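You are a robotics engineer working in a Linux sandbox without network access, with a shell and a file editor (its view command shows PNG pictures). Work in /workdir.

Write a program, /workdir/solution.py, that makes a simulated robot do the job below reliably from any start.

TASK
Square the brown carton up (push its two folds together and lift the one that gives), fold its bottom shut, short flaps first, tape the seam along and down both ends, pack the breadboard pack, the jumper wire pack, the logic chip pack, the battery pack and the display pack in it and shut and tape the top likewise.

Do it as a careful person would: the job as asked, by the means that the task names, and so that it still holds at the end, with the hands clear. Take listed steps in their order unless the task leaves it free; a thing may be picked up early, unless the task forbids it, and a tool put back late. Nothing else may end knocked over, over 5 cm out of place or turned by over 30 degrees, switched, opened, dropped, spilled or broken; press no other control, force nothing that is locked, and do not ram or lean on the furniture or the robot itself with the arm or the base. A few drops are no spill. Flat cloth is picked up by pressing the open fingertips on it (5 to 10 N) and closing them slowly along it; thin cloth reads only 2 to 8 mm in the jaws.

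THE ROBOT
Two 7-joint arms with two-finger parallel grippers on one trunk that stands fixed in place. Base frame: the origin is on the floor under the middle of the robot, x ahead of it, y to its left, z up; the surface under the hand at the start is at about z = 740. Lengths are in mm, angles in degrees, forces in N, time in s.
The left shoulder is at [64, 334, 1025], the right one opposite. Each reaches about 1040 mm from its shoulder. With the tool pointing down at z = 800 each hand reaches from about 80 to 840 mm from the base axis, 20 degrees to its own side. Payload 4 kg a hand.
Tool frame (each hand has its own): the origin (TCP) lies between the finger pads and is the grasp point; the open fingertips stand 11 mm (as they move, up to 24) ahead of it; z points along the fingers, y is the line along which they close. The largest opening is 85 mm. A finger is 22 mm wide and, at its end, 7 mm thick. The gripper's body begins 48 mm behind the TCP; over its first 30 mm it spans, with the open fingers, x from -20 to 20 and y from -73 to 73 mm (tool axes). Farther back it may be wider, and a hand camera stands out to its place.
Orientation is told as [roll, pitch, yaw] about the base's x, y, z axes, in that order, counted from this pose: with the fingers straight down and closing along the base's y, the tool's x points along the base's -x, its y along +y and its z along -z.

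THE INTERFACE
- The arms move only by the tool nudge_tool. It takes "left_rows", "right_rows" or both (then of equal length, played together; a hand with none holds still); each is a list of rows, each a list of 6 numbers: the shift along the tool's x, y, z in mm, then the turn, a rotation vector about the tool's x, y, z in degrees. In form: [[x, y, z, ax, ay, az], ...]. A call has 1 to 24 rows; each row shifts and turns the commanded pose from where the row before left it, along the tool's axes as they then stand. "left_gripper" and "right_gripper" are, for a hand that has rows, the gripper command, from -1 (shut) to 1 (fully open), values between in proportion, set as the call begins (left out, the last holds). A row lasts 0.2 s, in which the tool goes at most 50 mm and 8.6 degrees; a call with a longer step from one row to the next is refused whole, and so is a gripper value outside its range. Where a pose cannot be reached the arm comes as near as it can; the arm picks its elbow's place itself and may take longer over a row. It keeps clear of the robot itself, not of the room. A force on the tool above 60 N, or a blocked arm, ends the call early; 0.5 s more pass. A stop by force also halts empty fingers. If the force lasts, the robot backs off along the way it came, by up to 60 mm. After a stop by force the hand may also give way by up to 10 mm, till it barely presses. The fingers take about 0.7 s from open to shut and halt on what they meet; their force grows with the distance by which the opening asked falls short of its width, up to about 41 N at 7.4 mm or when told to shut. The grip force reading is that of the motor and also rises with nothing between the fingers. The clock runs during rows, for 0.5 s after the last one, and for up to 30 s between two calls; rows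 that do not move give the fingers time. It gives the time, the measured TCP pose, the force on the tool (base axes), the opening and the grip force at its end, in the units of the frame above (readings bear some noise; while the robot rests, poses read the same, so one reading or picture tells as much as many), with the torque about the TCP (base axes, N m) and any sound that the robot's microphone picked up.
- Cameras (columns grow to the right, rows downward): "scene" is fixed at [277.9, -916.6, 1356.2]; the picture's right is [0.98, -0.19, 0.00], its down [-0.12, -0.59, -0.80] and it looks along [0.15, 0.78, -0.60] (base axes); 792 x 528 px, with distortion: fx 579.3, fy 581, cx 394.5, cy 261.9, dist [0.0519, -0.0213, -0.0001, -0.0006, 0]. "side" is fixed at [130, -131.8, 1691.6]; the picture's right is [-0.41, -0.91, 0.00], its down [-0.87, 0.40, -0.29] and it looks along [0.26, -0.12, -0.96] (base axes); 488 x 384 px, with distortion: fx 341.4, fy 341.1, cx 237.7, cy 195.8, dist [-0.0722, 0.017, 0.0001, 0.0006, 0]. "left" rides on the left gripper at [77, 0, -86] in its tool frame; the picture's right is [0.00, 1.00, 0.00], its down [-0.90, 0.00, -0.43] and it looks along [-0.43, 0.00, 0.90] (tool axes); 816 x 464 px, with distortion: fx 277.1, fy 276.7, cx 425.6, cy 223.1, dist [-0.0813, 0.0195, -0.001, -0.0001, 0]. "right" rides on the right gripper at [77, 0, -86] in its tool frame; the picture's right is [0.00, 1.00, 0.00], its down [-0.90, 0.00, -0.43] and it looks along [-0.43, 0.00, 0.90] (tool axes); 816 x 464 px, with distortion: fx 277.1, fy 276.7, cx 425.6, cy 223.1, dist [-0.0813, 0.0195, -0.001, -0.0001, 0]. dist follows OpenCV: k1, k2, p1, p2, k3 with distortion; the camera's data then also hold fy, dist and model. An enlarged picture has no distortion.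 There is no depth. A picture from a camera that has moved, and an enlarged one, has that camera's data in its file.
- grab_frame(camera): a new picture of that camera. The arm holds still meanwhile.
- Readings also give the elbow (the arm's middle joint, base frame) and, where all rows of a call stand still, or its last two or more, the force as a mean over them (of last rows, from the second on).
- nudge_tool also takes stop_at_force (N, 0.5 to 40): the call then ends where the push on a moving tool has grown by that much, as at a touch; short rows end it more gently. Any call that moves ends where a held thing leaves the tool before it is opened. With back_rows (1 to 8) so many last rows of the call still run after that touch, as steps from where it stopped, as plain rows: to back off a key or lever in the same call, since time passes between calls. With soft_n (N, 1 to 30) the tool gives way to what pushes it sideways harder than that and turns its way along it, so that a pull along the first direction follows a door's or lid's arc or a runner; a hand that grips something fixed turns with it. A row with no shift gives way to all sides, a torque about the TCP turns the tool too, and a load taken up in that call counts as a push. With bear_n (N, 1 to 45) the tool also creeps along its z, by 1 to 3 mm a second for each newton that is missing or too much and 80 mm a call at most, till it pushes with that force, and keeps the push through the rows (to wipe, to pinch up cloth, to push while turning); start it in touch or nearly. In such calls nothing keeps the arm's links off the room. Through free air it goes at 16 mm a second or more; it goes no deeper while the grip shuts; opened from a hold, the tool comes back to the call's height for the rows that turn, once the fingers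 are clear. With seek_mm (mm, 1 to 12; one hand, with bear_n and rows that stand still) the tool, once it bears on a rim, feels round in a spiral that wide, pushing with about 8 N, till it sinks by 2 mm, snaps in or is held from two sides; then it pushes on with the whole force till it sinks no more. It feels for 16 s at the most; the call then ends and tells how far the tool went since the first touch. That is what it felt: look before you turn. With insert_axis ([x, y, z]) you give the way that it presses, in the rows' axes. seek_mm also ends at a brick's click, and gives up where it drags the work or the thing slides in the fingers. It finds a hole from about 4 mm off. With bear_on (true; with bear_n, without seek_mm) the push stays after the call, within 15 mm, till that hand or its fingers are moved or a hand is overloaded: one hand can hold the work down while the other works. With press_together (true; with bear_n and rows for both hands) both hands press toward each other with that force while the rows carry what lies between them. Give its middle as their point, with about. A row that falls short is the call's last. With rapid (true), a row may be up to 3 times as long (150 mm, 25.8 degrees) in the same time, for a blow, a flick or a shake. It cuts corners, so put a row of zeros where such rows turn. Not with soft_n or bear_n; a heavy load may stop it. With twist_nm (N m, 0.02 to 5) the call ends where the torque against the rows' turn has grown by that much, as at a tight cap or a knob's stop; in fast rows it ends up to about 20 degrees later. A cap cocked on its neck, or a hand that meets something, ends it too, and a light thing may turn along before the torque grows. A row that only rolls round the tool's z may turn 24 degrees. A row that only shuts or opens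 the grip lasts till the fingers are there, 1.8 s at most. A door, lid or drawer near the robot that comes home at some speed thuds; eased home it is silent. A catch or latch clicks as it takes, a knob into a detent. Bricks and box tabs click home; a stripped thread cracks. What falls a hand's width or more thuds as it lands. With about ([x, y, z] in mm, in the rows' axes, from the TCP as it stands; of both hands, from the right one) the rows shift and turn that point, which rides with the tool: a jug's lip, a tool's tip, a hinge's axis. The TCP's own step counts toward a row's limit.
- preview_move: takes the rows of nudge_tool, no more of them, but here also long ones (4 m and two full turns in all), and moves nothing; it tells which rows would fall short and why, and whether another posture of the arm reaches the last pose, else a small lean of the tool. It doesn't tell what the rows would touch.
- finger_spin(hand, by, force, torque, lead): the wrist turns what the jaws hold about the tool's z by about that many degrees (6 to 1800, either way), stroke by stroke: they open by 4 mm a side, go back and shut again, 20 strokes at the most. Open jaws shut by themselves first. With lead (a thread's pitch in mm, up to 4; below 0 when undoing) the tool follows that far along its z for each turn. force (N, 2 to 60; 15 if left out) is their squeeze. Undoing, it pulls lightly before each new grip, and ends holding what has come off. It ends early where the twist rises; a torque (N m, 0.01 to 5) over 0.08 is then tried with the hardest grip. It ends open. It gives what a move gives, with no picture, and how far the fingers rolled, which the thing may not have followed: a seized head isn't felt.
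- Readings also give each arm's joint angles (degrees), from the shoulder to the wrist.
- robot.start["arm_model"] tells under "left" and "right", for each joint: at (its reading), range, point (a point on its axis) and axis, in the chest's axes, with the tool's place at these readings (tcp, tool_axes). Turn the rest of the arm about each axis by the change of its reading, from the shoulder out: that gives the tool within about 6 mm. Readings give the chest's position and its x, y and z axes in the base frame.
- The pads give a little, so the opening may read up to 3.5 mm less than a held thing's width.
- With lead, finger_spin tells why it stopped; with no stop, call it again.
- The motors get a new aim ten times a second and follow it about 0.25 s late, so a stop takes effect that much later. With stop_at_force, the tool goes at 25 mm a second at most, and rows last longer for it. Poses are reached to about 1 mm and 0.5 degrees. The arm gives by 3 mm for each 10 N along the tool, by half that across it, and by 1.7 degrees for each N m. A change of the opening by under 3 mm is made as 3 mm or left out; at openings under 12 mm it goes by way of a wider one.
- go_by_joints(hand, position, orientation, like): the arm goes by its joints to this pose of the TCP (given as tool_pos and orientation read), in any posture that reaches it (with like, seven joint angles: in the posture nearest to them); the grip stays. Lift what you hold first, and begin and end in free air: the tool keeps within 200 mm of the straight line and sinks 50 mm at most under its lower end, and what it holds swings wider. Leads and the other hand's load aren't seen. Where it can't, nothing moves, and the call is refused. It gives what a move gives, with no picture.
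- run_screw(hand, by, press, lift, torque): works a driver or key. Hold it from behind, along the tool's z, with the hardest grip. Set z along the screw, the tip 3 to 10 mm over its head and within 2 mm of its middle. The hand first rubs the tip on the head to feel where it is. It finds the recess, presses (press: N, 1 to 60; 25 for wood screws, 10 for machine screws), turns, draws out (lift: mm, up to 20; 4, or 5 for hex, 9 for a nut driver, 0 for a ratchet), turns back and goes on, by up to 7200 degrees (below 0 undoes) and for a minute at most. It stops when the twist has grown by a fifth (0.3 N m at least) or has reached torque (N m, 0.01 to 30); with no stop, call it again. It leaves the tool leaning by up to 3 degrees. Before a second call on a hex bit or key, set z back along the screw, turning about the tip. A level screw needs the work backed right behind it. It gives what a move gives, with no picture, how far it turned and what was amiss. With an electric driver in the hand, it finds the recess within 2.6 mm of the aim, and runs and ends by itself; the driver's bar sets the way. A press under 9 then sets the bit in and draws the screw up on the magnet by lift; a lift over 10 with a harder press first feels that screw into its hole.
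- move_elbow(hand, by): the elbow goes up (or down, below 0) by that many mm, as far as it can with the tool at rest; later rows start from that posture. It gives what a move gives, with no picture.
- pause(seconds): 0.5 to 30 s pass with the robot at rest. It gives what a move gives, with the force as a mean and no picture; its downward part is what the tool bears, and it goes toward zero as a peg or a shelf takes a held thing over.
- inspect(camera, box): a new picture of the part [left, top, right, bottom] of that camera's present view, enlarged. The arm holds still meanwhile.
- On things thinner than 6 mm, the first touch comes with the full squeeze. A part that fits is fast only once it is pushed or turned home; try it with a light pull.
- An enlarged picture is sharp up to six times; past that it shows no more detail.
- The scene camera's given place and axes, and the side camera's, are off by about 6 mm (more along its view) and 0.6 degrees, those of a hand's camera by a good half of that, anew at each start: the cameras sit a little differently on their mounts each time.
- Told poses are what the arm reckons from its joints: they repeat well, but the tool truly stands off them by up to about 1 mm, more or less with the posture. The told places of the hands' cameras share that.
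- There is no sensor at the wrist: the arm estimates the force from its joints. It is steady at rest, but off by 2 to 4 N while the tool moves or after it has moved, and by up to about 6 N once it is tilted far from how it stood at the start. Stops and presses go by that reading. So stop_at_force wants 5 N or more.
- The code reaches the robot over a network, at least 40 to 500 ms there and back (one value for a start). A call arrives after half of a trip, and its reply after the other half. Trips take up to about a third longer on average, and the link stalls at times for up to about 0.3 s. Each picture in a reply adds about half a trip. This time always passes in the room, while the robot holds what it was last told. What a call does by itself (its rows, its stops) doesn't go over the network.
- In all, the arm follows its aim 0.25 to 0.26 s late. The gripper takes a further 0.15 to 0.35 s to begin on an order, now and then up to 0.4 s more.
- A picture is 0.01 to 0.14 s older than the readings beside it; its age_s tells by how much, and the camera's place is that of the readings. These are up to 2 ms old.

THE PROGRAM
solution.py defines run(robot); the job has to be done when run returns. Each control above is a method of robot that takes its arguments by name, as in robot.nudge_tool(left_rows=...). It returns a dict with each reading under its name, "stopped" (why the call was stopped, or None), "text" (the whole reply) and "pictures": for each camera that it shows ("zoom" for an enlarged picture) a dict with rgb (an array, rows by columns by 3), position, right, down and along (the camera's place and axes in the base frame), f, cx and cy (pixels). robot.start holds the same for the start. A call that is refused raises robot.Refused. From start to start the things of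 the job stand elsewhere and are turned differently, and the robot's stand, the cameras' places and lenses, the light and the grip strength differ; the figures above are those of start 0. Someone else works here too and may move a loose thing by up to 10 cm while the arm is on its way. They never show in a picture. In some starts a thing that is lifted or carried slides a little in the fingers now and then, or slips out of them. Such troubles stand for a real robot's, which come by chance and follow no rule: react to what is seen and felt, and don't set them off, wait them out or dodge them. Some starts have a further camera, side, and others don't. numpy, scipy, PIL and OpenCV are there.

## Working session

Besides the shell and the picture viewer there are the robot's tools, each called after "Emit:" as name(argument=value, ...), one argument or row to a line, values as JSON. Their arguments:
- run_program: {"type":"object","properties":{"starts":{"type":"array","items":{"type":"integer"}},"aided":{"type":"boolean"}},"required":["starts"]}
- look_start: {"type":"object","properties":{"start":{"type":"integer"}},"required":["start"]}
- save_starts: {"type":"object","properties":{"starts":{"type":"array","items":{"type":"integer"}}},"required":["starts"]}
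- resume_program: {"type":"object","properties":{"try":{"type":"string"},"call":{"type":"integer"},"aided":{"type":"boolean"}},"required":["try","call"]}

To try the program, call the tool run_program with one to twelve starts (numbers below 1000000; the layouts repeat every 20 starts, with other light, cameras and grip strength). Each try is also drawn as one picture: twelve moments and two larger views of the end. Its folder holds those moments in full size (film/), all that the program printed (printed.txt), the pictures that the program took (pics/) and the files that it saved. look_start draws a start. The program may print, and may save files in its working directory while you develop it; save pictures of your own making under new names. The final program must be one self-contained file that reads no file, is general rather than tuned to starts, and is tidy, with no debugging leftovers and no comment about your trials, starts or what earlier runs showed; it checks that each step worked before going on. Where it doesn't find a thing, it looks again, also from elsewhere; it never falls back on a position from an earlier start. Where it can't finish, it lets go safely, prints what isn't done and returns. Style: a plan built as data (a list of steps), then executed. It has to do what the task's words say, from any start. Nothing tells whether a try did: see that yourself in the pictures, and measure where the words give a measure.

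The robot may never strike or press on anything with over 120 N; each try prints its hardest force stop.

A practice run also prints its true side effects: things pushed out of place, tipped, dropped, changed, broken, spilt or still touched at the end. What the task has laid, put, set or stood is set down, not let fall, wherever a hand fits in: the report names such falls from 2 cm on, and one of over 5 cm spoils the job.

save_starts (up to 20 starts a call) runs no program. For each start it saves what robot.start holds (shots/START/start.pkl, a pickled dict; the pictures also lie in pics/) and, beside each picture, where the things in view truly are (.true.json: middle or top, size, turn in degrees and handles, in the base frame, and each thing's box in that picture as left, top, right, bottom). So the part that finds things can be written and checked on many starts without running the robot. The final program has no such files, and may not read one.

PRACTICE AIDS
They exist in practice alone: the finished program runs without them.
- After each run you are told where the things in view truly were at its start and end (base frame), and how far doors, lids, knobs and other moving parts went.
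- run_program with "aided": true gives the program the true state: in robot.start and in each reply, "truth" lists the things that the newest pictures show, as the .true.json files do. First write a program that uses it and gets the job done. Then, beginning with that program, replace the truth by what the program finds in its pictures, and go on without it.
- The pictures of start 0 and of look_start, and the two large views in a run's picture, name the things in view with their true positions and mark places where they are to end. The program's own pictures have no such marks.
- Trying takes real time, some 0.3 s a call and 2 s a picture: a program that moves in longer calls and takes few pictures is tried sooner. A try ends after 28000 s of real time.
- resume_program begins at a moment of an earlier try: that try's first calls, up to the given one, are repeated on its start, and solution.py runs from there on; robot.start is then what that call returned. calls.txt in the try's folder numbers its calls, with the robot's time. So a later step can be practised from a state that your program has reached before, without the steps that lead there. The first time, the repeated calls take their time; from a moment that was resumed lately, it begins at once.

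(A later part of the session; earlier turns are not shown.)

```bash
cd /workdir && cat src/a_base.py src/b_model.py
```

```text
"""Square a flat carton, tape its bottom shut, pack five packs in it and tape its top shut.

Lengths are in mm, angles in degrees, forces in N. Poses are 4x4 matrices in the base frame.
"""
import re
from collections import namedtuple
from contextlib import suppress

import cv2
import numpy as np
from scipy.optimize import least_squares
from scipy.spatial.transform import Rotation

TABLE = 740.0
HANDS = ('left', 'right')
SIDE = {'left': 1, 'right': -1}
SHOULDER = {'left': np.array([64., 334., 1025.]), 'right': np.array([64., -334., 1025.])}
UPPER_ARM, FOREARM = 421.0, 314.5
WRIST = 310.0       # from the grasp point back to the wrist
FINGER = 11.0       # half the width of a finger
OPEN = 85.0
CAMERA_AT = np.array([77., 0., -86.])


class Trouble(Exception):
    """A step did not go as it should."""


class OutOfReach(Trouble):
    """An arm fell short of a pose."""


class Dropped(Trouble):
    """A held thing has left the fingers."""


# ---------------------------------------------------------------- geometry

inv = np.linalg.inv
norm = np.linalg.norm
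UP = np.array([0, 0, 1.])
DOWN = np.diag([-1., 1., -1.])


def cos(a):
    return np.cos(np.radians(a))


def sin(a):
    return np.sin(np.radians(a))


def wrap(a, period=360):
    return (a + period / 2) % period - period / 2


def heading(v):
    return float(np.degrees(np.arctan2(v[1], v[0])))


def Rx(a):
    return np.array([[1, 0, 0], [0, cos(a), -sin(a)], [0, sin(a), cos(a)]])


def Ry(a):
    return np.array([[cos(a), 0, sin(a)], [0, 1, 0], [-sin(a), 0, cos(a)]])


def Rz(a):
    return np.array([[cos(a), -sin(a), 0], [sin(a), cos(a), 0], [0, 0, 1]])


def T(position=(0, 0, 0), rotation=None):
    pose = np.eye(4)
    pose[:3, 3] = position
    if rotation is not None:
        pose[:3, :3] = rotation
    return pose


def at(frame, points):
    """Points given in a frame, in that frame's parent."""
    return np.asarray(points, float) @ frame[:3, :3].T + frame[:3, 3]


def raised(pose, height):
    return T([0, 0, height]) @ pose


def step_between(a, b):
    """The shift and the turn from pose a to pose b, in a's axes."""
    d = inv(a) @ b
    return np.r_[d[:3, 3], Rotation.from_matrix(d[:3, :3]).as_rotvec(degrees=True)]


def swing(lean, toward):
    return Rz(toward) @ Ry(lean) @ Rz(-toward)


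def attitude(facing, lean=0., toward=0.):
    """Tool axes with the camera on the side `facing` and the wrist leaning toward `toward`."""
    return swing(lean, toward) @ Rz(facing + 180) @ DOWN


def lean_and_facing(pose):
    """The inverse of attitude(), with the lean as a vector."""
    up = -pose[:3, 2]
    lean, toward = np.degrees(np.arccos(np.clip(up[2], -1, 1))), heading(up)
    return lean * np.array([cos(toward), sin(toward)]), heading(swing(lean, toward).T @ pose[:3, 0])


def tip_ahead(opening):
    """How far the fingertips stand ahead of the grasp point."""
    return 11 + 57.15 * (np.sqrt(1 - (opening / 114.3 - 0.087) ** 2) - 0.754)


def tips_at(point, axes, opening):
    """The pose that has the middle of the fingertips at a point."""
    return T(np.asarray(point, float) - axes[:, 2] * tip_ahead(opening), axes)


def touching(point, normal, axes, opening):
    """The pose whose foremost fingertip edge lies at a point of a surface with this normal."""
    normal = np.asarray(normal, float)
    shift = sum(axes[:, i] * half * np.tanh(6 * axes[:, i] @ normal)
                for i, half in ((0, FINGER), (1, opening / 2 + 7)))
    return tips_at(np.asarray(point, float) + shift, axes, opening)


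def plain_posture(hand, pose):
    """The joint angles that reach a pose with the elbow up and the wrist bent forward."""
    reach = at(pose, [0, 0, -WRIST]) - SHOULDER[hand]
    bend = np.degrees(np.arccos(np.clip((reach @ reach - UPPER_ARM ** 2 - FOREARM ** 2) / (2 * UPPER_ARM * FOREARM), -1, 1)))
    pitch = heading([reach[2], norm(reach[:2])]) - heading([UPPER_ARM + FOREARM * cos(bend), FOREARM * sin(bend)])
    wrist = (Rz(heading(reach)) @ Ry(pitch + bend)).T @ pose[:3, :3] @ Rz(180)
    swivel, tilt, roll = Rotation.from_matrix(wrist).as_euler('ZYZ', degrees=True)
    side = SIDE[hand]
    return np.array([-side * heading(reach), pitch, 0, bend, side * swivel, tilt, side * roll])


# ---------------------------------------------------------------- the arms

class Arms:
    """Moves the hands through lists of poses and keeps the newest readings."""

    def __init__(self, robot):
        self.robot = robot
        self.now = robot.start
        self.aimed = {}                         # the commanded poses
        self.facing = {}                        # their facing, counted on past a full turn
        self.bearing = {}                       # poses with which a hand keeps pressing
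        self.holding = {h: 0 for h in HANDS}    # the width of what a hand holds
        self.sounds = []
        for hand in HANDS:
            self.take_stock(hand)

    def call(self, name, **args):
        try:
            reply = getattr(self.robot, name)(**args)
        except self.robot.Refused as refusal:
            raise Trouble('%s was refused: %s' % (name, refusal))
        if 'left_tool_pos' in reply:
            self.now = reply
        self.sounds += re.findall(r'heard: (.*)', reply['text'])
        dev.called(self, name, reply)  #dev
        return reply

    def pose(self, hand):
        turn = Rotation.from_euler('xyz', self.now[hand + '_orientation'], degrees=True)
        return T(self.now[hand + '_tool_pos'], turn.as_matrix() @ DOWN)

    def force(self, hand):
        return np.array(self.now[hand + '_wrist_force'], float)

    def opening(self, hand):
        return self.now[hand + '_opening']

    def give(self, hand):
        """How far the hand is pushed off its commanded place."""
        return self.pose(hand)[:3, 3] - self.aimed[hand][:3, 3]

    def is_near(self, hand, pose):
        step = step_between(self.aimed[hand], pose)
        return norm(step[:3]) < 20 and norm(step[3:]) < 5

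    def outward(self, hand, pose):
        return heading(pose[:3, 3] - SHOULDER[hand])

    def take_stock(self, hand):
        """Read the pose, and from the last joint how far the wrist is wound."""
        self.aimed[hand] = pose = self.pose(hand)
        wound = self.outward(hand, pose) - SIDE[hand] * self.now[hand + '_joint angles'][6]
        self.facing[hand] = wound + wrap(lean_and_facing(pose)[1] - wound)

    def knots(self, hand, poses):
        """Position, lean and facing of each pose, rolling the way that the wrist can."""
        knots, last = [], self.facing[hand]
        for pose in poses:
            lean, facing = lean_and_facing(pose)
            middle = last if abs(wrap(facing - last)) < 30 else self.outward(hand, pose)
            last = middle + wrap(facing - middle)
            knots.append(np.r_[pose[:3, 3], lean, last])
        return knots

    @staticmethod
    def pose_of(knot):
        return T(knot[:3], attitude(knot[5], norm(knot[3:5]), heading(knot[3:5])))

    def divide(self, goals, step, turn):
        """Cut the hands' ways into rows of equal number."""
        count = max(len(poses) for poses in goals.values())
        knots = {h: self.knots(h, [self.aimed[h]] + p + p[-1:] * (count - len(p))) for h, p in goals.items()}
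        ways = {h: k[:1] for h, k in knots.items()}
        for i in range(count):
            rows = 1
            while True:
                parts = {h: np.linspace(k[i], k[i + 1], rows + 1) for h, k in knots.items()}
                need = max(max(norm(p[1, :3] - p[0, :3]) / step, abs(p[1, 5] - p[0, 5]) / 20,
                               max(norm(step_between(self.pose_of(a), self.pose_of(b))[3:])
                                   for a, b in zip(p, p[1:])) / turn) for p in parts.values())
                if need <= 1.001:
                    break
                rows = max(rows + 1, int(rows * need))
            for hand, part in parts.items():
                ways[hand] += list(part[1:])
        return ways

    def move(self, left=None, right=None, lw=None, rw=None, step=45., turn=8., wait=0, **options):
        """Go through poses with either hand or both; lw and rw are openings, set at the outset.

        Returns True if a touch that was asked for ended the move.
        """
        goals, openings = {}, {'left': lw, 'right': rw}
        for hand, poses in (('left', left), ('right', right)):
            if poses is not None:
                self.bearing.pop(hand, None)
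                goals[hand] = list(poses) if isinstance(poses, list) else [poses]
            elif hand in self.bearing or openings[hand] is not None:
                goals[hand] = [self.bearing.get(hand, self.aimed[hand])]
        ways = {h: way + way[-1:] * wait for h, way in self.divide(goals, step, turn).items()}
        grips = {h + '_gripper': float(np.clip(w / 42.5 - 1, -1, 1)) for h, w in openings.items() if w is not None}
        done, total = 0, len(next(iter(ways.values()))) - 1
        while done < total:
            end = min(total, done + 24)
            rows = {}
            for hand, way in ways.items():
                poses = [self.pose_of(knot) for knot in way[done:end + 1]]
                rows[hand + '_rows'] = [step_between(a, b).tolist() for a, b in zip(poses, poses[1:])]
                self.aimed[hand], self.facing[hand] = poses[-1], way[end][5]
            reply = self.call('nudge_tool', **rows, **grips, **options)
            short = 'out of reach' in reply['text']
            if reply['stopped'] or short:
                for hand in HANDS if reply['stopped'] else ways:
                    self.take_stock(hand)
            self.check_holds()
            if short:
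                raise OutOfReach('a pose was out of reach')
            if reply['stopped'] and 'left the tool' in reply['text']:
                row = min(total, done + int(re.search(r'stopped in row (\d+)', reply['text']).group(1)))
                rest = {h: [self.pose_of(k) for k in way[row:]] for h, way in ways.items() if h not in self.bearing}
                return self.move(**rest, lw=lw, rw=rw, step=max(step, 20.), turn=8.3, **options)
            if reply['stopped'] and 'as was asked' in reply['text']:
                return True
            if reply['stopped']:
                raise Trouble('the arm was stopped: %s' % reply['stopped'])
            done, grips = end, {}
        return False

    def move_one(self, hand, poses=None, opening=None, **options):
        return self.move(**{hand: poses, hand[0] + 'w': opening}, **options)

    def check_holds(self):
        for hand, width in self.holding.items():
            if width and self.opening(hand) < width / 2:
                self.holding[hand] = 0
                raise Dropped('the %s hand lost what it held' % hand)

    def keep_pressing(self, hand):
        self.bearing[hand] = self.aimed[hand]

    def fly(self, hand, pose):
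        """Go to a pose by the joints, into the plain posture."""
        angles = Rotation.from_matrix(pose[:3, :3] @ DOWN).as_euler('xyz', degrees=True)
        self.call('go_by_joints', hand=hand, position=pose[:3, 3].tolist(), orientation=angles.tolist(),
                  like=plain_posture(hand, pose).tolist())
        self.take_stock(hand)

    def go(self, **goals):
        """Move through free air; a hand whose wrist has turned over rises first and then goes by the joints."""
        for hand in HANDS:
            joints, goal = self.now[hand + '_joint angles'], goals.get(hand)
            if goal is not None and (joints[5] < 0 or abs(joints[4]) > 120):
                rise = goal[2, 3] - self.aimed[hand][2, 3]
                if rise > 20:
                    with suppress(OutOfReach):
                        self.move_one(hand, raised(self.aimed[hand], rise))
                self.fly(hand, goal)
        self.move(**goals)

    def pause(self, seconds):
        self.call('pause', seconds=seconds)

    def picture(self, camera):
        return self.call('grab_frame', camera=camera)['pictures'][camera]


# ---------------------------------------------------------------- the things

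LENGTH, WIDTH = 107.0, 76.5         # from the carton's middle to the middle of its end and long walls
CARD = 1.8                          # half the thickness of the card
FLAP = 75.0
FLAP_SHARES = 0.95, 0.94            # how much of its wall's width a long and a short flap have
LONG_HINGE, SHORT_HINGE = 46.0, 42.0
LID = LONG_HINGE + CARD             # from the carton's middle to the outside of its shut flaps
FLAT = -87.0                        # the skew of the flat carton
ROLLER = 12.0                       # radius of the tape gun's roller
ROLLER_AT = np.array([141.5, -51., 0.])
HANDLE_AT = np.array([-45., -19.3, 0.])
HUB, HUB_AT = 36.7, np.array([35.5, 8.7, 24.5])      # radius and middle of the red disc in the roll
GUN_SIZE = np.array([307., 125., 58.])      # as it lies on its side
TAB = 45.0                          # how far the tape runs down each end
TRAY = np.array([290., 180., 12.])
TRAY_FLOOR = TABLE + 4
LABEL, LABEL_AT = 24.2, 4.5         # the length of the white label on a pack, and how far it is off the middle

Pack = namedtuple('Pack', 'size hues stack')
PACKS = {'breadboard pack': Pack((86, 56, 18), (200, 236), 0),
         'jumper wire pack': Pack((76, 44, 28), (14, 34), 1),
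         'logic chip pack': Pack((62, 42, 24), (95, 150), 1),
         'battery pack': Pack((66, 50, 26), (38, 64), 0),
         'display pack': Pack((52, 40, 22), (-15, 13), 0)}


def box(pose, size):
    """The corners of a box's six faces."""
    square = np.array([(-1, -1), (1, -1), (1, 1), (-1, 1)])
    faces = [np.roll(np.c_[np.full(4, side), square], axis, 1) for axis in range(3) for side in (-1, 1)]
    return at(pose, np.array(faces) * size / 2)


def distance_to(pose, size, points):
    """How far, on the table, the nearest of the points lies from a box."""
    beyond = abs(at(inv(pose), points)[..., :2]) - np.array(size[:2]) / 2
    return (norm(np.maximum(beyond, 0), axis=-1) + np.minimum(beyond.max(-1), 0)).min()


class Carton(namedtuple('Carton', 'frame skew flaps under', defaults=(0., np.zeros(4), np.zeros(4)))):
    """The carton. Its frame has x across, y along the seam and z toward the end being worked on.

    skew: how far it is out of square; flaps: how far those of that end are folded in, the long ones
    (left, right) and then the short ones (near, far); under: those of the other end.
    """

    def top(self):
        """The frame of the upper flaps' outside, once they are shut."""
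        return self.frame @ T([0, 0, LID])

    def ground(self):
        """The frame of the wall on which it lies, with y toward the left fold."""
        return T(np.r_[at(self.frame, [0, -75 * sin(self.skew), 0])[:2], TABLE], Rz(heading(self.frame[:3, 1]) - 90))

    def faces(self):
        """The corners of both faces of the four walls and the eight flaps, in the carton's frame."""
        across, along = np.array([cos(self.skew), sin(self.skew), 0]), np.array([0, 1., 0])
        middle = np.array([-WIDTH * across, WIDTH * across, -LENGTH * along, LENGTH * along])
        half = np.array([LENGTH * along] * 2 + [WIDTH * across] * 2)
        out = np.array([[-1, 0, 0], [1, 0, 0], [across[1], -across[0], 0], [-across[1], across[0], 0]])
        hinge = np.outer([LONG_HINGE] * 2 + [SHORT_HINGE] * 2, UP)
        panels = [(middle - hinge, half, 2 * hinge, out)]
        for sign, folds in ((1, self.flaps[:, None]), (-1, self.under[:, None])):
            panels.append((middle + sign * hinge, half * np.repeat(FLAP_SHARES, 2)[:, None],
                           FLAP * (sign * UP * cos(folds) - out * sin(folds)), out * cos(folds) + sign * UP * sin(folds)))
        root, half, reach, normal = (np.concatenate(part) for part in zip(*panels))
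        corners = np.stack([root - half, root + half, root + half + reach, root - half + reach], 1)
        return np.concatenate([corners + side * CARD * normal[:, None] for side in (-1, 1)])

    def corners(self):
        return at(self.frame, self.faces())

    def highest(self):
        return self.corners()[..., 2].max()

    def rest_height(self, axes):
        """The height of the middle when the carton, turned like this, touches the table."""
        return TABLE - (self.faces() @ axes[2]).min()

    def folded(self, left, right, short):
        return self._replace(flaps=np.array([left, right, short, short], float))

    def varied(self, numbers):
        """The carton shifted in x and y, turned, skewed and with its flaps folded further by these numbers."""
        skew = self.skew + numbers[3]
        rise = WIDTH * (cos(skew) - cos(self.skew)) * abs(self.frame[2, 0])
        frame = T(self.frame[:3, 3] + [numbers[0], numbers[1], rise], Rz(numbers[2]) @ self.frame[:3, :3])
        return Carton(frame, skew, self.flaps + numbers[4:], self.under)


def lying_carton(ground, skew):
    """The carton as it lies on a long wall, with its bottom toward the robot."""
    return Carton(ground @ T([0, 75 * sin(skew), CARD + WIDTH * cos(skew)], Ry(-90)), skew)


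# The tool's pose in the gun's frame (x to the nose, z up as it lies) when it takes the handle.
GUN_GRIP = T(HANDLE_AT, attitude(0, 32, 180))


def gun_upright(u, z, lean):
    """The gun's pose in the frame of the carton's top, with its roller at (0, u, z)."""
    return T([0, u, z], Rx(-lean) @ Ry(90)) @ T(-ROLLER_AT)
```

```bash
cd /workdir && sed -n 1,330p src/d_job.py
```

```text
# ---------------------------------------------------------------- the job

ACROSS = -14.0          # the carton's yaw with a short flap by each hand
WATCH = -70.0           # the way that the left camera faces while it looks at the carton
ELSEWHERE = np.array([(0, 0), (-60, 60), (50, -50)])     # shifts of a camera that has not found a thing
FREE = TABLE + 260      # above this the hands are clear of everything
TRIES = 4               # for each step
SQUARING = np.array([   # the walls' angle, the push, the hands' leans, the right tips' depth and their press
    (2, 18, 0, 0, 6, 0), (4, 20, 0, 0, 6, 0), (7, 16, 0, 0, 6, 0), (12, 10, 0, 0, 6, 0), (20, 5, 0, 0, 6, 0),
    (30, 3, 0, 0, 6, 0), (45, 2, 8, 5, 9, 0), (60, 2, 15, 18, 12, 0), (75, 1, 22, 33, 15, 0), (90, 1, 28, 45, 17, 6),
    (105, 1, 28, 45, 19, 7), (120, 1, 28, 45, 20, 8)], float)


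def taping_yaw(place):
    """The carton's yaw at which the right arm reaches its far end and the gun's handle passes the shoulder."""
    return -56 - 0.15 * (place[0] - 420) + 0.12 * (place[1] + 240)


def camera_over(place, height, facing=0., lean=15.):
    """The pose that has a hand's camera this high over a place of the table; at a lean of 25 it looks straight down."""
    axes = attitude(facing, lean, facing + 180)
    return T(np.r_[place[:2], TABLE + height] - axes @ CAMERA_AT, axes)


def between(a, b, share):
    """A pose on the way from a to b, which differ by a shift and a turn about the upright."""
    turn = heading((b[:3, :3] @ a[:3, :3].T)[:, 0])
    return T(a[:3, 3] + share * (b[:3, 3] - a[:3, 3]), Rz(share * turn) @ a[:3, :3])


class Job:
    def __init__(self, robot):
        self.arms = Arms(robot)
        self.eyes = Eyes(self.arms)
        self.front = self.side = None       # the table's front and right edges
        self.place = None                   # where the carton is worked on
        self.carton = self.tray = self.gun = None
        self.gun_home = self.gun_rest = None    # where the gun belongs, and where it lies between uses
        self.grip = GUN_GRIP                # the right hand's pose in the gun's frame
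        self.packs = {}                     # where each was last seen
        self.taken_from = None              # the left hand's pose when it took the pack that it holds
        self.packed = []

    # ------------------------------------------------------------ looking

    def survey(self):
        """Find the table's edges, the tray, the flat carton and the gun, and choose the work place."""
        arms, eyes = self.arms, self.eyes
        for shift in ELSEWHERE:
            arms.fly('right', camera_over(shift + [520, -560], 420))
            arms.fly('left', camera_over(shift + [480, -130], 420))
            self.front, self.side, self.tray, self.carton, self.gun = found = eyes.survey()
            if all(thing is not None for thing in found):
                break
        else:
            raise Trouble('the table, the tray, the carton and the gun were not all found')
        self.gun_home = self.gun_rest = None
        self.place = np.array([np.clip(self.front + 140, 385, 480), min(-235, box(self.tray, TRAY)[..., 1].min() - 135)])

    def look_at_carton(self, *others):
        """Measure the carton, by its model or by one of the others if that fits better, and return its top."""
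        arms, eyes = self.arms, self.eyes
        if eyes.just_looked():
            return self.carton.top()
        for shift in np.r_[ELSEWHERE[:1], ELSEWHERE]:
            carton = self.carton
            middle, height = carton.frame[:2, 3] + shift, carton.highest() - TABLE + 250
            if carton.skew < -80:
                hand = 'right'
                arms.go(left=camera_over(middle + [0, 300], 300), lw=OPEN)
                arms.go(right=camera_over(middle, 280), rw=OPEN)
            else:
                hand, ahead, lying = 'left', Rz(WATCH)[:2, 0], carton.frame[2, 0] > 0.9
                if not arms.holding['right']:
                    arms.go(right=camera_over(middle + 300 * ahead, height - 20, WATCH, -10))
                arms.go(left=camera_over(middle - (160 if lying else 25) * ahead, height, WATCH, 40 if lying else 25),
                        lw=OPEN)
            found = eyes.carton(hand, [carton, *others])
            if found is not None:
                self.carton = found
                if norm(found.frame[:2, 3] - carton.frame[:2, 3]) < 45:
                    return found.top()
        raise Trouble('the carton was not found')

    def expect(self, carton, *others):
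        """Measure the carton, which should have become like this model but may have stayed as it was."""
        before, self.carton = self.carton, carton
        self.look_at_carton(before, *others)
        return self.carton

    def check_unmoved(self):
        if self.eyes.carton_has_moved(self.carton):
            raise Trouble('the carton has been moved')

    def look_at_gun(self):
        """Find the gun from where the right hand is, else from elsewhere."""
        gun = self.eyes.gun(self.gun)
        for shift in ELSEWHERE:
            if gun is None:
                self.arms.go(right=camera_over(self.gun[:2, 3] + shift, 340))
                gun = self.eyes.gun(self.gun)
        if gun is None:
            raise Trouble('the tape gun was not found')
        self.gun = gun

    def look_at_pack(self, name):
        """Find a pack from where the left hand is, else from over the tray."""
        pack = self.eyes.pack(name, self.packs[name][:3, 3], 110, self.tray) if name in self.packs else None
        for shift in ELSEWHERE:
            if pack is None:
                self.arms.go(left=camera_over(self.tray[:2, 3] + shift, 370, lean=20), lw=OPEN)
                pack = self.eyes.pack(name, self.tray[:3, 3], 280, self.tray)
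        if pack is None:
            raise Trouble('the %s was not found' % name)
        self.packs[name] = pack

    # ------------------------------------------------------------ getting clear

    def retreat(self):
        """Draw both hands back and up into free air. A held pack goes back to where it lay; the gun is kept."""
        arms = self.arms
        arms.bearing.clear()
        for hand in HANDS:
            arms.take_stock(hand)
        with suppress(Trouble):
            arms.move(**{h[0] + 'w': max(arms.opening(h) + 6, 30) for h in HANDS if not arms.holding[h]}, wait=3)
        low = [h for h in HANDS if arms.aimed[h][2, 3] < FREE]
        for rise in (False, True):
            goals = {h: raised(arms.aimed[h], FREE - arms.aimed[h][2, 3]) if rise else arms.aimed[h] @ T([0, 0, -25])
                     for h in low}
            with suppress(Trouble):
                if goals:
                    arms.move(**goals, step=25)
        with suppress(Trouble):
            if arms.holding['left']:
                self.set_pack_down(self.taken_from)

    def let_go(self):
        """Put the gun back where it belongs, and leave the hands clear."""
        with suppress(Trouble):
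            if self.arms.holding['right'] or self.gun_rest is not self.gun_home:
                self.put_gun_down(True)
        self.retreat()

    # ------------------------------------------------------------ squaring

    def make_room(self):
        """Lay the gun further right if it is in the way, and slide the flat carton clear of the tray."""
        arms = self.arms
        for attempt in range(4):
            self.look_at_carton()
            flat = self.carton.ground()
            yaw = heading(flat[:3, 0])
            goal = flat @ T([0, -75, 0], Rz(np.clip(yaw, -8, 22) - yaw)) @ T([0, 75, 0])
            fingers = [(v, 136, 0) for v in range(-30, 31, 10)]
            fold = [(v, 106, 0) for v in range(-120, 121, 10)]
            while min(distance_to(self.tray, TRAY, at(goal, points)) for points in (fingers, fold)) < 8:
                goal = T([0, -2, 0]) @ goal
            right_hand = at(goal, [(v, -297, 0) for v in range(-70, 71, 10)])
            if self.gun_rest is None and (distance_to(self.gun, GUN_SIZE, right_hand) < 3
                                          or distance_to(self.gun, GUN_SIZE, np.r_[self.place, TABLE]) < 220):
                self.take_gun(40)
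                self.gun_rest = T([min(self.gun[0, 3], self.front + 200), min(self.gun[1, 3], self.side + 75), self.gun[2, 3]])
            if arms.holding['right']:
                self.put_gun_down(lift=40)
            elif -12 < yaw < 26 and distance_to(self.tray, TRAY, at(flat, fingers)) > 3:
                return
            else:
                self.slide_flat(flat, goal)
        raise Trouble('the flat carton did not slide clear of the tray')

    def slide_flat(self, flat, goal):
        arms = self.arms
        press = tips_at([0, -75, 4 * CARD - 5], attitude(0), OPEN)
        arms.move(right=raised(flat @ press, 35), rw=OPEN)
        self.check_unmoved()
        arms.move(right=flat @ press, step=8)
        dev.note('pressed')  #dev
        arms.move(right=[between(flat @ press, goal @ press, share) for share in (0.5, 1.05)], step=6, turn=2)
        dev.note('slid')  #dev
        arms.move(right=raised(goal @ press, 60), step=25)
        self.carton = lying_carton(goal, FLAT)

    def square_carton(self):
        """Push the folds together, lift the right one, and bend the walls well past square so that they stay."""
        arms = self.arms
        if self.carton.skew < -80:
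            self.make_room()
        self.look_at_carton()
        flat, start = self.carton.ground(), max(2., 89 + self.carton.skew)
        slide = np.clip(flat[1, 3] + 260, 75, 140) if start < 30 else 0

        def shift(angle):
            return slide * (cos(min(angle, 90)) - cos(start))

        def stage(angle, push):
            numbers = [np.interp(angle, SQUARING[:, 0], column) for column in SQUARING.T[1:]]
            return [numbers[0] if push is None else push] + numbers[1:]

        def stop(angle, push=None):
            push, lean = stage(angle, push)[:2]
            corner = [0, 106 - push + shift(angle) + 3 * sin(angle), 1.5 + 2 * FINGER * sin(lean)]
            return flat @ T(corner, Rx(-lean)) @ tips_at([0, FINGER, 0], attitude(90), 44)

        def lift(angle, push=None):
            push, _, lean, low, press = stage(angle, push)
            fold = [0, -105 + shift(angle) - (151 - press) * cos(angle) + push - 1.5 * sin(angle),
                    8 + (150 - press) * sin(angle - 2 * cos(min(angle, 90))) - 3 * sin(angle)]
            return flat @ T(fold, Rx(-lean)) @ tips_at([0, -FINGER, -low], attitude(-90), 44)

        def both(low, high, **options):
            angles = [start] + [angle for angle in SQUARING[:, 0] if max(low, start) < angle <= high]
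            angles = angles[1:] if low > start else angles
            if high > start:
                arms.move(left=[stop(angle) for angle in angles], right=[lift(angle) for angle in angles], **options)

        left, right = stop(start, -7), lift(start, -8)
        arms.move(left=raised(left, 150), right=raised(right, 150), lw=44, rw=44)
        arms.move(left=raised(left, 25), right=raised(right, 25), step=35)
        self.check_unmoved()
        if arms.move(left=left, right=right, step=6, stop_at_force=12):
            raise Trouble('the fingers did not get down beside the folds')
        dev.note('down')  #dev
        both(0, 30, step=5)
        dev.note('a30')  #dev
        both(30, 90, step=12, turn=6)
        dev.note('a90')  #dev
        arms.keep_pressing('right')
        out = arms.aimed['left'] @ T([15, 0, -15])
        arms.move(left=[out, T(flat[:3, :3] @ [0, 60, 50]) @ out, T(flat[:3, :3] @ [0, 190, 130]) @ out], step=25)
        arms.move(right=[lift(105), lift(120), lift(130)], step=8)
        arms.move(right=raised(lift(138), -14), step=4, stop_at_force=8)
        dev.note('a135')  #dev
        arms.pause(7)
        arms.move(right=[raised(lift(angle, 0), 2) for angle in (125, 115, 105, 95)]
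                  + [lift(90, -15), raised(lift(90, -30), 60)], step=15)
        dev.note('released')  #dev
        flat = flat @ T([0, shift(90), 0])
        if self.expect(*(lying_carton(flat, skew) for skew in (0, -30, -60))).skew < -8:
            raise Trouble('the carton has not stayed square')

    # ------------------------------------------------------------ turning the carton

    def tumble(self, walls, yaw, first, inward=0.):
        """Clamp two opposite walls between the hands, turn the carton a quarter over and set it on the work place.

        walls: 0 for the long ones, 1 for the ends; first: how far each hand is rolled back at the outset;
        inward: how far from the middle toward the open end the hands take hold. Returns the carton's new model.
        """
        arms = self.arms
        self.look_at_carton()
        carton = self.carton
        axis = carton.frame[:3, walls] * np.sign(carton.frame[1, walls])
        start, start_yaw = carton.frame[:3, 3], heading(axis) - 90
        turned = Rz(-start_yaw) @ carton.frame[:3, :3]

        def carrier(share, clear=0.):
            axes = Rz(start_yaw + share * (yaw - start_yaw)) @ Ry(90 * share)
            place = start[:2] + share * (self.place - start[:2])
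            return T(np.r_[place, carton.rest_height(axes @ turned) + clear], axes)

        def clamp(hand, gap):
            out = np.array([0, SIDE[hand], 0])
            axes = Ry(first[hand]) @ attitude(-90 * SIDE[hand], 58, 90 * SIDE[hand])
            return touching(out * ((WIDTH, LENGTH)[walls] + CARD + gap) - inward * turned[:, 2], out, axes, 56)

        def both(stages, **options):
            arms.move(**{h: [frame @ clamp(h, gap) for frame, gap in stages] for h in HANDS}, **options)

        above = carton.highest() - start[2] + 20
        both([(carrier(0, above), 35), (carrier(0), 25)], lw=56, rw=56)
        self.check_unmoved()
        both([(carrier(0), 4), (carrier(0), -9)], step=12)
        dev.note('clamped')  #dev
        both([(carrier(0, 20), -9)], step=15)
        both([(carrier(share, 20), -9) for share in np.linspace(0, 1, 10)[1:]], step=25, turn=6)
        dev.note('turned')  #dev
        both([(carrier(1, 5), -9), (carrier(1), -9)], step=8)
        both([(carrier(1), 3), (carrier(1), 25)], step=12)
        dev.note('set')  #dev
        after = carton._replace(frame=carrier(1) @ T(rotation=turned))
        both([(carrier(1, after.highest() - after.frame[2, 3] + 20), 35)])
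        return after

    def check_turned(self, after):
        if self.expect(after).frame[2, :3] @ after.frame[2, :3] < 0.9:
            raise Trouble('the carton has not turned over')

    def stand_bottom_up(self):
        self.check_turned(self.tumble(1, ACROSS, {'left': -35, 'right': -20}))

    def stand_on_end(self):
        self.check_turned(self.tumble(0, 5, {'left': -35, 'right': -65}))

    def stand_on_bottom(self):
        after = self.tumble(0, 20, {'left': -50, 'right': -65}, 14)
        dev.end = 'top'  #dev
        self.check_turned(Carton(after.frame @ T(rotation=Rx(180)), -after.skew, after.under, after.flaps))

    def turn_carton(self, wanted=None):
        """Slide the carton by one long flap to the work place, and turn it to the yaw wanted, or for taping."""
        arms, wanted = self.arms, wanted or taping_yaw(self.place)
        top, goal = self.look_at_carton(), T(np.r_[self.place, self.carton.top()[2, 3]], Rz(wanted))
        for attempt in range(3):
            if self.is_placed(wanted):
                return
            carton = self.carton
            pinch = T([WIDTH - 55 * sin(carton.flaps[1]), WIDTH * sin(carton.skew), 55 - CARD], attitude(90))
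            arms.move(left=T([0, 100, 0]) @ arms.aimed['left'], right=raised(top @ pinch, 70), rw=50)
            self.check_unmoved()
            if arms.move(right=top @ pinch, step=25):
                raise Trouble('the fingers did not get round the flap')
            arms.move(rw=0, wait=4)
            dev.note('pinched')  #dev
            way = [between(top, goal, share) @ raised(pinch, 2) for share in np.linspace(0, 1, 6)]
            arms.move(right=way + [goal @ pinch], step=15, turn=5)
            arms.move(rw=40, wait=3)
            arms.move(right=raised(goal @ pinch, 80))
            self.carton = carton._replace(frame=goal @ T([0, 0, -LID]))
            top = self.look_at_carton()
        if not self.is_placed(wanted):
            raise Trouble('the carton does not stay at the work place')

    def is_placed(self, yaw):
        frame = self.carton.frame
        return norm(frame[:2, 3] - self.place) < 15 and abs(wrap(heading(frame[:3, 0]) - yaw)) < 6

    # ------------------------------------------------------------ flaps

    def fold_short_flaps(self, bend):
```

```bash
cd /workdir && sed -n 330,620p src/d_job.py; cat src/e_run.py src/z_dev.py
```

```text
    def fold_short_flaps(self, bend):
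        """Both hands push the short flaps in past level at once, and hold them till they have set."""
        arms = self.arms
        self.turn_carton(ACROSS)
        top = self.carton.top()

        def pose(hand, fold, gap=0.):
            side = SIDE[hand]
            out = np.array([0, side, 0.])
            normal = out * cos(fold) + UP * sin(fold)
            point = [0, side * LENGTH, SHORT_HINGE - LID] + 55 * (UP * cos(fold) - out * sin(fold)) + normal * (CARD + gap)
            return top @ touching(point, normal, attitude(90 * side, 12, 90 * side), 0)

        def both(folds, gap=0., lift=0., **options):
            arms.move(**{h: [raised(pose(h, f, gap), lift) for f in folds] for h in HANDS}, **options)

        both([0], 18, 70, lw=0, rw=0)
        self.check_unmoved()
        both([0], 18)
        both(np.linspace(0, bend, 10), step=12)
        dev.note('bent')  #dev
        arms.pause(12)
        both(np.linspace(bend, 60, 5), step=20)
        both([55], 10, 80)
        if self.expect(self.carton.folded(0, 0, 0.6 * bend)).flaps[2] < 30:
            raise Trouble('the short flaps have not stayed in')

    def fold_long_flaps(self):
        """The right hand keeps the short flaps level while the left folds its flap; then the right folds its own."""
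        arms = self.arms
        self.turn_carton()
        top = self.carton.top()

        def bridge(height):
            return top @ tips_at([50, 0, SHORT_HINGE - LID + CARD + height], attitude(0), OPEN)

        def on_edge(fold, gap=0.):
            lean = np.interp(fold, [0, 50], [24, 40])
            edge = np.array([-WIDTH + FLAP * sin(fold) - CARD * cos(fold), 20, FLAP * cos(fold) + CARD * (sin(fold) - 1)])
            slope = min(lean, 90 - fold)
            heel = edge - 14 * np.array([cos(slope), 0, sin(slope)]) + [0, 0, gap]
            axes = attitude(0, lean, 180)
            return top @ tips_at(heel + FINGER * axes[:, 0], axes, 60)

        def outside(fold, gap=0.):
            normal = np.array([cos(fold), 0, sin(fold)])
            point = np.array([WIDTH - 55 * sin(fold), 10, 55 * cos(fold) - CARD]) + normal * (CARD + gap)
            return top @ touching(point, normal, attitude(0, 28, 0), 60)

        start = self.carton.flaps[0]
        arms.move(left=on_edge(start, 50), right=bridge(130), lw=60, rw=OPEN)
        self.check_unmoved()
        arms.move(left=on_edge(start, 8), right=bridge(35), step=30)
        arms.move(right=bridge(-2), step=12)
        dev.note('bridge')  #dev
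        arms.move(left=[on_edge(max(start, fold), gap) for fold, gap in ((0, -5), (10, -6), (20, -6))], step=6)
        dev.note('n20')  #dev
        arms.move(left=[on_edge(max(start, 35), -5), on_edge(50, -4)], step=8)
        dev.note('n50')  #dev
        arms.keep_pressing('left')
        arms.move(right=[bridge(60), bridge(110)], step=30)
        arms.move(left=[on_edge(65, -4), on_edge(80, -4), on_edge(90, -11)], right=raised(outside(0, 20), 50), rw=60, step=12)
        arms.keep_pressing('left')
        dev.note('n90')  #dev
        arms.move(right=[outside(0, 20), outside(0, 5)], step=25)
        arms.move(right=[outside(fold) for fold in (0, 10, 20, 35)] + [outside(50, -1), outside(68, -3)], step=8)
        dev.note('f68')  #dev
        arms.keep_pressing('right')
        arms.move(left=[on_edge(90), on_edge(75), on_edge(60), on_edge(45), on_edge(40, 30)], step=15)
        arms.move(right=[outside(80, -4), outside(90, -6)], step=8)
        dev.note('f90')  #dev
        arms.pause(5)
        arms.move(right=[outside(75), outside(60), outside(45), raised(outside(40), 40)], step=15)
        if min(self.expect(*(self.carton.folded(*long, 88) for long in ((48, 48), (48, 8), (8, 48)))).flaps[:2]) < 35:
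            raise Trouble('the long flaps have not stayed in')

    # ------------------------------------------------------------ packing

    def pack(self, name):
        """Take a pack across its width and set it on its stack in the carton."""
        arms, pack = self.arms, PACKS[name]
        width, height = pack.size[1:]
        lean, facing, along = ((0, -90, 35), (15, 90, -53))[pack.stack]
        if not self.packed or self.eyes.carton_has_moved(self.carton):
            self.turn_carton(ACROSS)
        self.take_pack(name, tips_at([0, 0, 7 - height / 2], attitude(0, lean, 0), width))
        floor = CARD - SHORT_HINGE + sum(PACKS[other].size[2] for other in self.packed if PACKS[other].stack == pack.stack)
        stack = self.carton.frame @ T([0, along, floor + height / 2])
        goal = self.carton.frame @ tips_at([0, along, floor + 7], attitude(facing, lean, facing), width)
        arms.move(left=raised(goal, self.over_carton() - goal[2, 3]))
        self.check_unmoved()
        held = self.eyes.pack_in_hand(name, inv(self.taken_from) @ self.packs[name])
        slid = stack[:3, 3] - (goal @ held)[:3, 3]
        dev.note('over', f1(slid))  #dev
        self.set_pack_down(T(np.clip(slid, -8, 20 * UP + 8)) @ goal)
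        inside = self.eyes.pack(name, stack[:3, 3], 40)
        if inside is None:
            print('The %s was set down in the carton, but is not seen to lie level there.' % name)
        self.packed.append(name)

    def over_carton(self):
        return self.carton.highest() + 35

    def take_pack(self, name, grip):
        arms, width = self.arms, PACKS[name].size[1]

        def around():
            return min((self.packs[name] @ T(rotation=Rz(turn)) @ grip for turn in (0, 180)),
                       key=lambda pose: abs(wrap(heading(pose[:3, 0]) - arms.outward('left', pose))))

        if name not in self.packs:
            self.look_at_pack(name)
        arms.go(left=raised(around(), self.over_carton() - around()[2, 3]), lw=width + 14)
        self.look_at_pack(name)
        for attempt in range(3):
            before = around()
            arms.move(left=raised(before, 55), lw=width + 14)
            self.look_at_pack(name)
            if arms.is_near('left', raised(around(), 55)):
                break
        else:
            raise Trouble('the %s was not found at rest' % name)
        arms.move(left=raised(around(), 28), step=20)
        if arms.move(left=around(), step=6, stop_at_force=9) and arms.pose('left')[2, 3] > around()[2, 3] + 4:
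            raise Trouble('the fingers did not get down beside the %s' % name)
        arms.move(lw=0, wait=4)
        dev.note('grip ' + name)  #dev
        if abs(arms.opening('left') - width + 1) > 5:
            raise Trouble('the fingers did not close on the %s' % name)
        arms.holding['left'], self.taken_from = width, around()
        arms.move(left=raised(around(), 30), step=12)
        arms.move(left=raised(around(), self.over_carton() - around()[2, 3]), step=35)

    def set_pack_down(self, goal):
        arms = self.arms
        above, width = raised(goal, self.over_carton() - goal[2, 3]), arms.holding['left']
        arms.move(left=[above, raised(goal, 16)], step=25)
        arms.move(left=raised(goal, -8), step=3, stop_at_force=6)
        dev.note('set', f1(arms.pose('left')[:3, 3] - goal[:3, 3]))  #dev
        arms.holding['left'] = 0
        arms.move(lw=width + 8, wait=3)
        arms.move(left=[raised(goal, 30), above], step=35)

    # ------------------------------------------------------------ the tape gun

    def take_gun(self, lift=200):
        arms = self.arms
        if arms.holding['right']:
            return
        arms.go(right=raised(self.gun @ GUN_GRIP, 200) @ T([0, 0, 40]), rw=50)
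        self.look_at_gun()
        for attempt in range(3):
            arms.go(right=raised(self.gun @ GUN_GRIP, 60), rw=50)
            closer = self.eyes.gun(self.gun)
            self.gun = self.gun if closer is None else closer
            if arms.is_near('right', raised(self.gun @ GUN_GRIP, 60)):
                break
        if self.gun_home is None:
            self.gun_home = self.gun_rest = self.gun
        self.grip, grip = GUN_GRIP, self.gun @ GUN_GRIP
        arms.move(right=raised(grip, 35), step=20)
        if arms.move(right=grip, step=6, stop_at_force=12):
            raise Trouble('the fingers did not get down beside the handle')
        arms.move(rw=0, wait=5)
        if not 17 < arms.opening('right') < 27:
            raise Trouble('the fingers did not close on the handle')
        arms.holding['right'] = 22
        arms.move(right=raised(grip, 30), step=12)
        arms.move(right=raised(grip, lift), step=30)
        dev.note('gun')  #dev

    def put_gun_down(self, home=False, lift=200):
        """Lay the gun where it rests between uses, or where it belongs."""
        arms = self.arms
        self.take_gun(lift)
        where = self.gun_home if home else self.gun_rest
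        arms.move(right=raised(where @ self.grip, lift))
        arms.move(right=raised(where @ self.grip, 40), step=35)
        self.grip = self.eyes.grip(self.grip)
        grip = where @ self.grip
        arms.move(right=raised(grip, 15), step=20)
        arms.move(right=raised(grip, -8), step=4, stop_at_force=7)
        dev.note('down', f1(arms.pose('right')[:3, 3] - grip[:3, 3]))  #dev
        arms.holding['right'], self.gun, self.gun_rest = 0, where, where
        arms.move(rw=50, wait=4)
        arms.move(right=[raised(arms.aimed['right'], 60), raised(where @ GUN_GRIP, 200) @ T([0, 0, 40])], step=35)
        self.look_at_gun()
        if norm(self.gun[:3, 3] - where[:3, 3]) > 30 or abs(heading((inv(where) @ self.gun)[:3, 0])) > 18:
            raise Trouble('the tape gun does not lie where it should')

    def tape_seam(self):
        """Roll the tape up the far end, along the seam and down the near end, while the left hand holds."""
        arms = self.arms
        self.take_gun()
        arms.go(right=T([40, 0, 0]) @ raised(self.gun @ self.grip, 200))
        self.grip = self.eyes.grip(self.grip)
        top = self.look_at_carton()

        def straddle(height):
            axes = attitude(55, 25, 235)
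            return top @ tips_at(np.array([0, -55, height]) + FINGER * axes[:, 0], axes, OPEN)

        def anchor(height, x=-58):
            axes = attitude(0, 45, 180)
            return top @ tips_at(np.array([x, 0, height]) + FINGER * axes[:, 0], axes, OPEN)

        def roll(*stages, **options):
            arms.move(right=[top @ gun_upright(*stage) @ self.grip for stage in stages], **options)

        def beside(u):
            return top @ T([150, 0, 60], Ry(-35)) @ gun_upright(u, 0, -25) @ self.grip

        end = LENGTH + CARD + ROLLER
        arms.move(left=straddle(70))
        self.check_unmoved()
        arms.move(left=[straddle(45), straddle(-12)], step=12)
        arms.keep_pressing('left')
        dev.note('straddle')  #dev
        arms.move(right=beside(110))
        roll((end + 10, 30, -5), (end + 12, 5, -3))
        self.grip = self.eyes.grip(self.grip)
        roll((end + 8, -TAB, 1), step=25)
        dev.note('free')  #dev
        roll((end - 8, -TAB, 1), step=5, wait=1)
        dev.note('wall')  #dev
        roll((end - 8, -6, 1), step=8)
        dev.note('up')  #dev
        roll((end - 8, 4, 1), (end - 11, 10, 0), (end - 20, 9.5, 0), (end - 30, 7, 0), step=4)
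        dev.note('corner')  #dev
        roll((35, 6, -5), step=10)
        dev.note('half')  #dev
        arms.keep_pressing('right')
        arms.move(left=straddle(40), step=20)
        arms.move(left=[T(top[:3, :3] @ [-80, -10, 0]) @ straddle(50), anchor(40, -75), anchor(10)], step=35)
        arms.move(left=anchor(-13), step=8)
        arms.keep_pressing('left')
        self.grip = self.eyes.grip(self.grip)
        dev.note('anchor')  #dev
        roll((-10, 6, -15), (-60, 5, -38), (-104, 5, -52), step=10, turn=4)
        dev.note('end')  #dev
        roll((10 - end, 7, -52), (2 - end, 5, -52), (-end - 10, 2, -52), (-end - 10, -9, -52), (7 - end, -10, -52), step=4)
        dev.note('over')  #dev
        roll((7 - end, -TAB, -52), step=8)
        dev.note('down')  #dev
        roll((4 - end, -TAB, -40), (-1 - end, -TAB, -25), step=6, turn=3)
        dev.note('cut')  #dev
        roll((-end - 30, -TAB, -20), step=15)
        roll((-end - 35, 30, -30), step=25)
        arms.move(left=[anchor(10), anchor(90, -110)], step=30)
        arms.move(right=beside(-end))
        dev.note('away')  #dev
        arms.move(right=raised(self.gun @ self.grip, 200))
        if min(self.expect(self.carton.folded(90, 90, 90)).flaps[:2]) < 78:
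            raise Trouble('the tape does not hold the flaps shut')
        self.check_tape()

    def check_tape(self):
        """Look for the tape on the seam and, from beyond each end, on that end."""
        top = self.carton.top()
        for side in (0, 1, -1):
            if side:
                self.arms.move(left=camera_over(at(top, [0, 190 * side, 0]), top[2, 3] - TABLE + 190, WATCH, 25))
            if not self.eyes.tape(top, side):
                raise Trouble('the tape is missing on the %s' % ('seam', 'far end', 'near end')[side])


def plan():
    """The steps of the job: what each does, the method that does it and that method's arguments."""
    def shut(end, bend):
        return [('fold the short %s flaps' % end, Job.fold_short_flaps, bend),
                ('fold the long %s flaps' % end, Job.fold_long_flaps),
                ('tape the %s' % end, Job.tape_seam),
                ('put the tape gun down', Job.put_gun_down, end == 'top')]

    return [('find the things', Job.survey),
            ('square the carton up', Job.square_carton),
            ('stand it bottom up', Job.stand_bottom_up),
            *shut('bottom', 125),
            ('turn the carton on its end', Job.stand_on_end),
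            ('turn the carton on its bottom', Job.stand_on_bottom),
            *[('pack the %s' % name, Job.pack, name) for name in PACKS],
            *shut('top', 103)]


def carry_out(job, what, method, *arguments):
    """Do one step. After a trouble the hands draw back and the step begins anew. Tells whether it got done."""
    for attempt in range(TRIES):
        try:
            method(job, *arguments)
            return True
        except Trouble as trouble:
            print('Could not %s: %s.' % (what, trouble))
            dev.trouble(trouble)  #dev
            job.retreat()
    return False


def run(robot):
    job, steps = Job(robot), plan()
    dev.begin(job)  #dev
    for number, step in enumerate(steps):
        if not dev.step(number, step[0]): continue  #dev
        if not carry_out(job, *step):
            job.let_go()
            print('Not done: %s.' % '; '.join(rest[0] for rest in steps[number:]))
            return
    dev.log('DONE t%.0f calls %d pics %d' % (job.arms.now['t'], dev.n, dev.pics))  #dev
    print('The carton is packed, and taped at the bottom and at the top.')
import pickle, copy, traceback
np.set_printoptions(precision=1, suppress=True, linewidth=170)
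def f1(v): return '('+','.join('%.1f'%x for x in v)+')'
class Dev:
    dry=False
    def __init__(s): s.n=0; s.truth={}; s.fresh=set(); s.static={}; s.kept=[]; s.end='bottom'; s.zooms=True; s.lastq={}; s.first=0; s.last=99; s.k=0; s.pics=0
    def log(s,*a):
        with open('log.txt','a') as f: f.write(' '.join(str(x) for x in a)+'\n')
    def eat(s,r):
        s.fresh=set()
        for t in r.get('truth',[]) or []: s.truth[t['name']]=t; s.fresh.add(t['name'])
    def called(s,arms,name,r):
        s.n+=1; s.eat(r)
        if name=='grab_frame':
            s.pics+=1; s.lastpic=list(r['pictures'])[0]
            if s.lastpic!='scene': s.handnow={k:v for k,v in r.items() if k not in('pictures','truth','arm_model','text')}; s.handtruth={n:s.truth[n] for n in s.fresh}; s.handpic=(s.n,s.lastpic)
        if name in('nudge_tool','go_by_joints') and not s.dry:
            for h in HANDS:
                q=np.array(r[h+'_joint angles']); print(s.n,h[0],*q.round().astype(int),file=open('joints.txt','a')); m=min((np.array([175,126,175,145,175,117,175])-abs(q)).min(),q[3]-2)
                if (m<4 or q[5]<0) and norm(q-s.lastq.get(h,0))>40: s.log('  J#%d'%s.n,h,q.round().astype(int)); s.lastq[h]=q
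        for l in r['text'].split('\n'):
            k=l.split(':')[0]
            if l and not any(k.endswith(x) for x in ('tool_pos','orientation','wrist_force','moment','opening','gripper_force','joint angles','elbow','chest position','chest axes','mean force','stops so far',"tool's z of")) and k!='t' and name in('nudge_tool','go_by_joints','pause'):
                s.log('  TXT#%d'%s.n,l[:200].replace("the force on the tool changed by as much as was asked; the commanded pose now lies on the row's line, as far along as the tool got",'touch'))
    def cs(s):
        o=[]
        for n in sorted(s.fresh):
            t=s.truth[n]
            if n=='brown carton': o.append('C(%d,%d,%d)y%d t%d'%(*t['centre'],t['yaw'],t['tilt']))
            elif n.startswith('brown carton') and 'now' in t:
                k=''.join(w[0] for w in n.split()[2:])
                if k in('bw','rw') or (k=='lw' and abs(t['now']-90)<1.5): continue
                if abs(t['now'])>=1.5 and abs(t['now']-90)>=1: o.append(k+'=%d'%round(t['now']))
        return ' '.join(o)
    def note(s,tag,*extra):
        if s.dry: return
        a=s.job.arms; R=s.job.carton.frame[:3,:3].T if s.job.carton is not None and s.job.carton.frame[2,2]>.9 else np.eye(3)
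        o='%s #%d t%.0f'%(tag,s.n,a.now['t'])
        for h in HANDS: o+=' |%s d%s F%s w%.0f'%(h[0],f1(R@a.give(h)),'('+','.join('%.0f'%x for x in R@a.force(h))+')',a.opening(h))
        if a.holding['right']: o+=' M%.2f'%(R@a.now['right_moment'])[0]
        s.log(o,'|',s.cs(),*extra)
    def zoom(s,top,size=480,c='scene'):
        if s.dry or not s.zooms: return
        a=s.job.arms; pic=s.job.eyes.scene; z=norm(top[:3,3]-pic.pose[:3,3]); u,v=pic.pixels(top[:3,3])[0]; w=size/z*pic.lens[0,0]/2
        W,H=pic.size; hh=w*H/W
        u=np.clip(u,min(w,W/2),max(W-w,W/2)); v=np.clip(v,min(hh,H/2),max(H-hh,H/2))
        a.call('inspect',camera=c,box=[int(max(0,u-w)),int(max(0,v-hh)),int(min(W,u+w)),int(min(H,v+hh))])
    def seen(s,kind,x):
        T_=s.handtruth; o=''
        if kind=='carton':
            guesses,fits,best=x; c=fits[best][0]; x=([tuple(g) for g in guesses],[(tuple(f[0]),*f[1:]) for f in fits],best)
            o='%d of %s'%(best,' '.join('%.2f/%.2f'%f[1:] for f in fits))+' at %s yaw %.1f moved %s skew %.1f flaps %s'%(f1(c.frame[:2,3]),heading(c.frame[:3,1])-90 if abs(c.frame[2,1])<.5 else heading(c.frame[:3,0]),f1((c.frame-guesses[0].frame)[:2,3]),c.skew,c.flaps.round())
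            W=[T_.get(n) for n in('brown carton','brown carton back wall','brown carton left wall','brown carton right wall')]
            for a,b in (W[:2],W[2:]):
                if a and b: o+=' err %s'%f1(c.frame[:3,3]-np.add(a['centre'],b['centre'])/2); break
        elif kind=='gun':
            t=T_.get('red tape gun'); o='None' if x is None else f1(x[:2,3])+' %.0f'%heading(x[:3,0])+(' err %s %.1f'%(f1(x[:2,3]-t['centre'][:2]),heading(x[:3,0])-t['yaw']) if t else '')
        elif kind=='grip': o='None' if x[1] is None else f1(at(GUN_GRIP@inv(x[1]),ROLLER_AT)-ROLLER_AT)+' lean %.1f'%norm(lean_and_facing(x[1])[0])
        elif kind=='pack':
            t=T_.get(x[0]); f=x[2]; o=x[0][:5]+(' None' if f is None else ' %s off %s'%(f1(f[:3,3]),f1(f[:3,3]-x[1]))+(' err %s %.1f'%(f1(f[:3,3]-t['centre']),wrap(heading(f[:3,0])-t['yaw']-90,180)) if t else ''))+' %s'%np.round(dev_rim[1:],2).tolist()
        elif kind=='tape': o='%d %.2f %s'%(x[1],x[2],np.round(dev_rim[1],2).tolist())
        elif kind=='moved':
            if x<40: return
            o=x
        else: o=np.round(np.hstack([np.nan if v is None else v for v in x]),2).tolist()
        s.log('  %s #%d'%(kind,s.n),o)
        s.kept.append(dict(kind=kind,x=x,pic=s.handpic,now=s.handnow,truth=T_,mounts=dict(s.job.eyes.mounts),k=s.k)); pickle.dump(s.kept,open('seen.pkl','wb'))
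    def save(s,k):
        j=s.job; d={a:b for a,b in j.__dict__.items() if a not in('arms','eyes','carton')}
        st=dict(job=d,carton=j.carton and tuple(j.carton),holding=j.arms.holding,end=s.end,n=s.n,k=k,eyes={a:b for a,b in j.eyes.__dict__.items() if a in('mounts','fitted')})
        pickle.dump(st,open('state_%d.pkl'%k,'wb'))
    def load(s,blob):
        import base64,zlib; st=pickle.loads(zlib.decompress(base64.b64decode(blob))); j=s.job; j.__dict__.update(st['job']); j.arms.holding=st['holding']; s.end=st['end']; s.n=st['n']; j.eyes.__dict__.update(st['eyes'])
        if st['carton']: j.carton=Carton(*st['carton'])
        j.eyes.scene=View(j.arms.picture('scene')); s.first=st['k']
    def begin(s,job):
        s.job=job; s.dry=type(job.arms.robot).__name__=='Dry'; s.eat(job.arms.now); setup(job)
    def step(s,k,what):
        if s.first<=k<=s.last:
            s.k=k
            if not s.dry: s.save(k)
            s.log('== %d %s (after call %d, t%.0f)'%(k,what,s.n,s.job.arms.now['t'])); return True
    def trouble(s,e):
        s.log('TROUBLE',e,[f.name+':%d'%f.lineno for f in traceback.extract_tb(e.__traceback__)][1:]); s.note('trouble',s.job.arms.now['left_joint angles'],s.job.arms.now['right_joint angles'])
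        if s.dry: raise SystemExit
        s.job.arms.picture('scene')
dev=Dev()
def setup(job): pass
```

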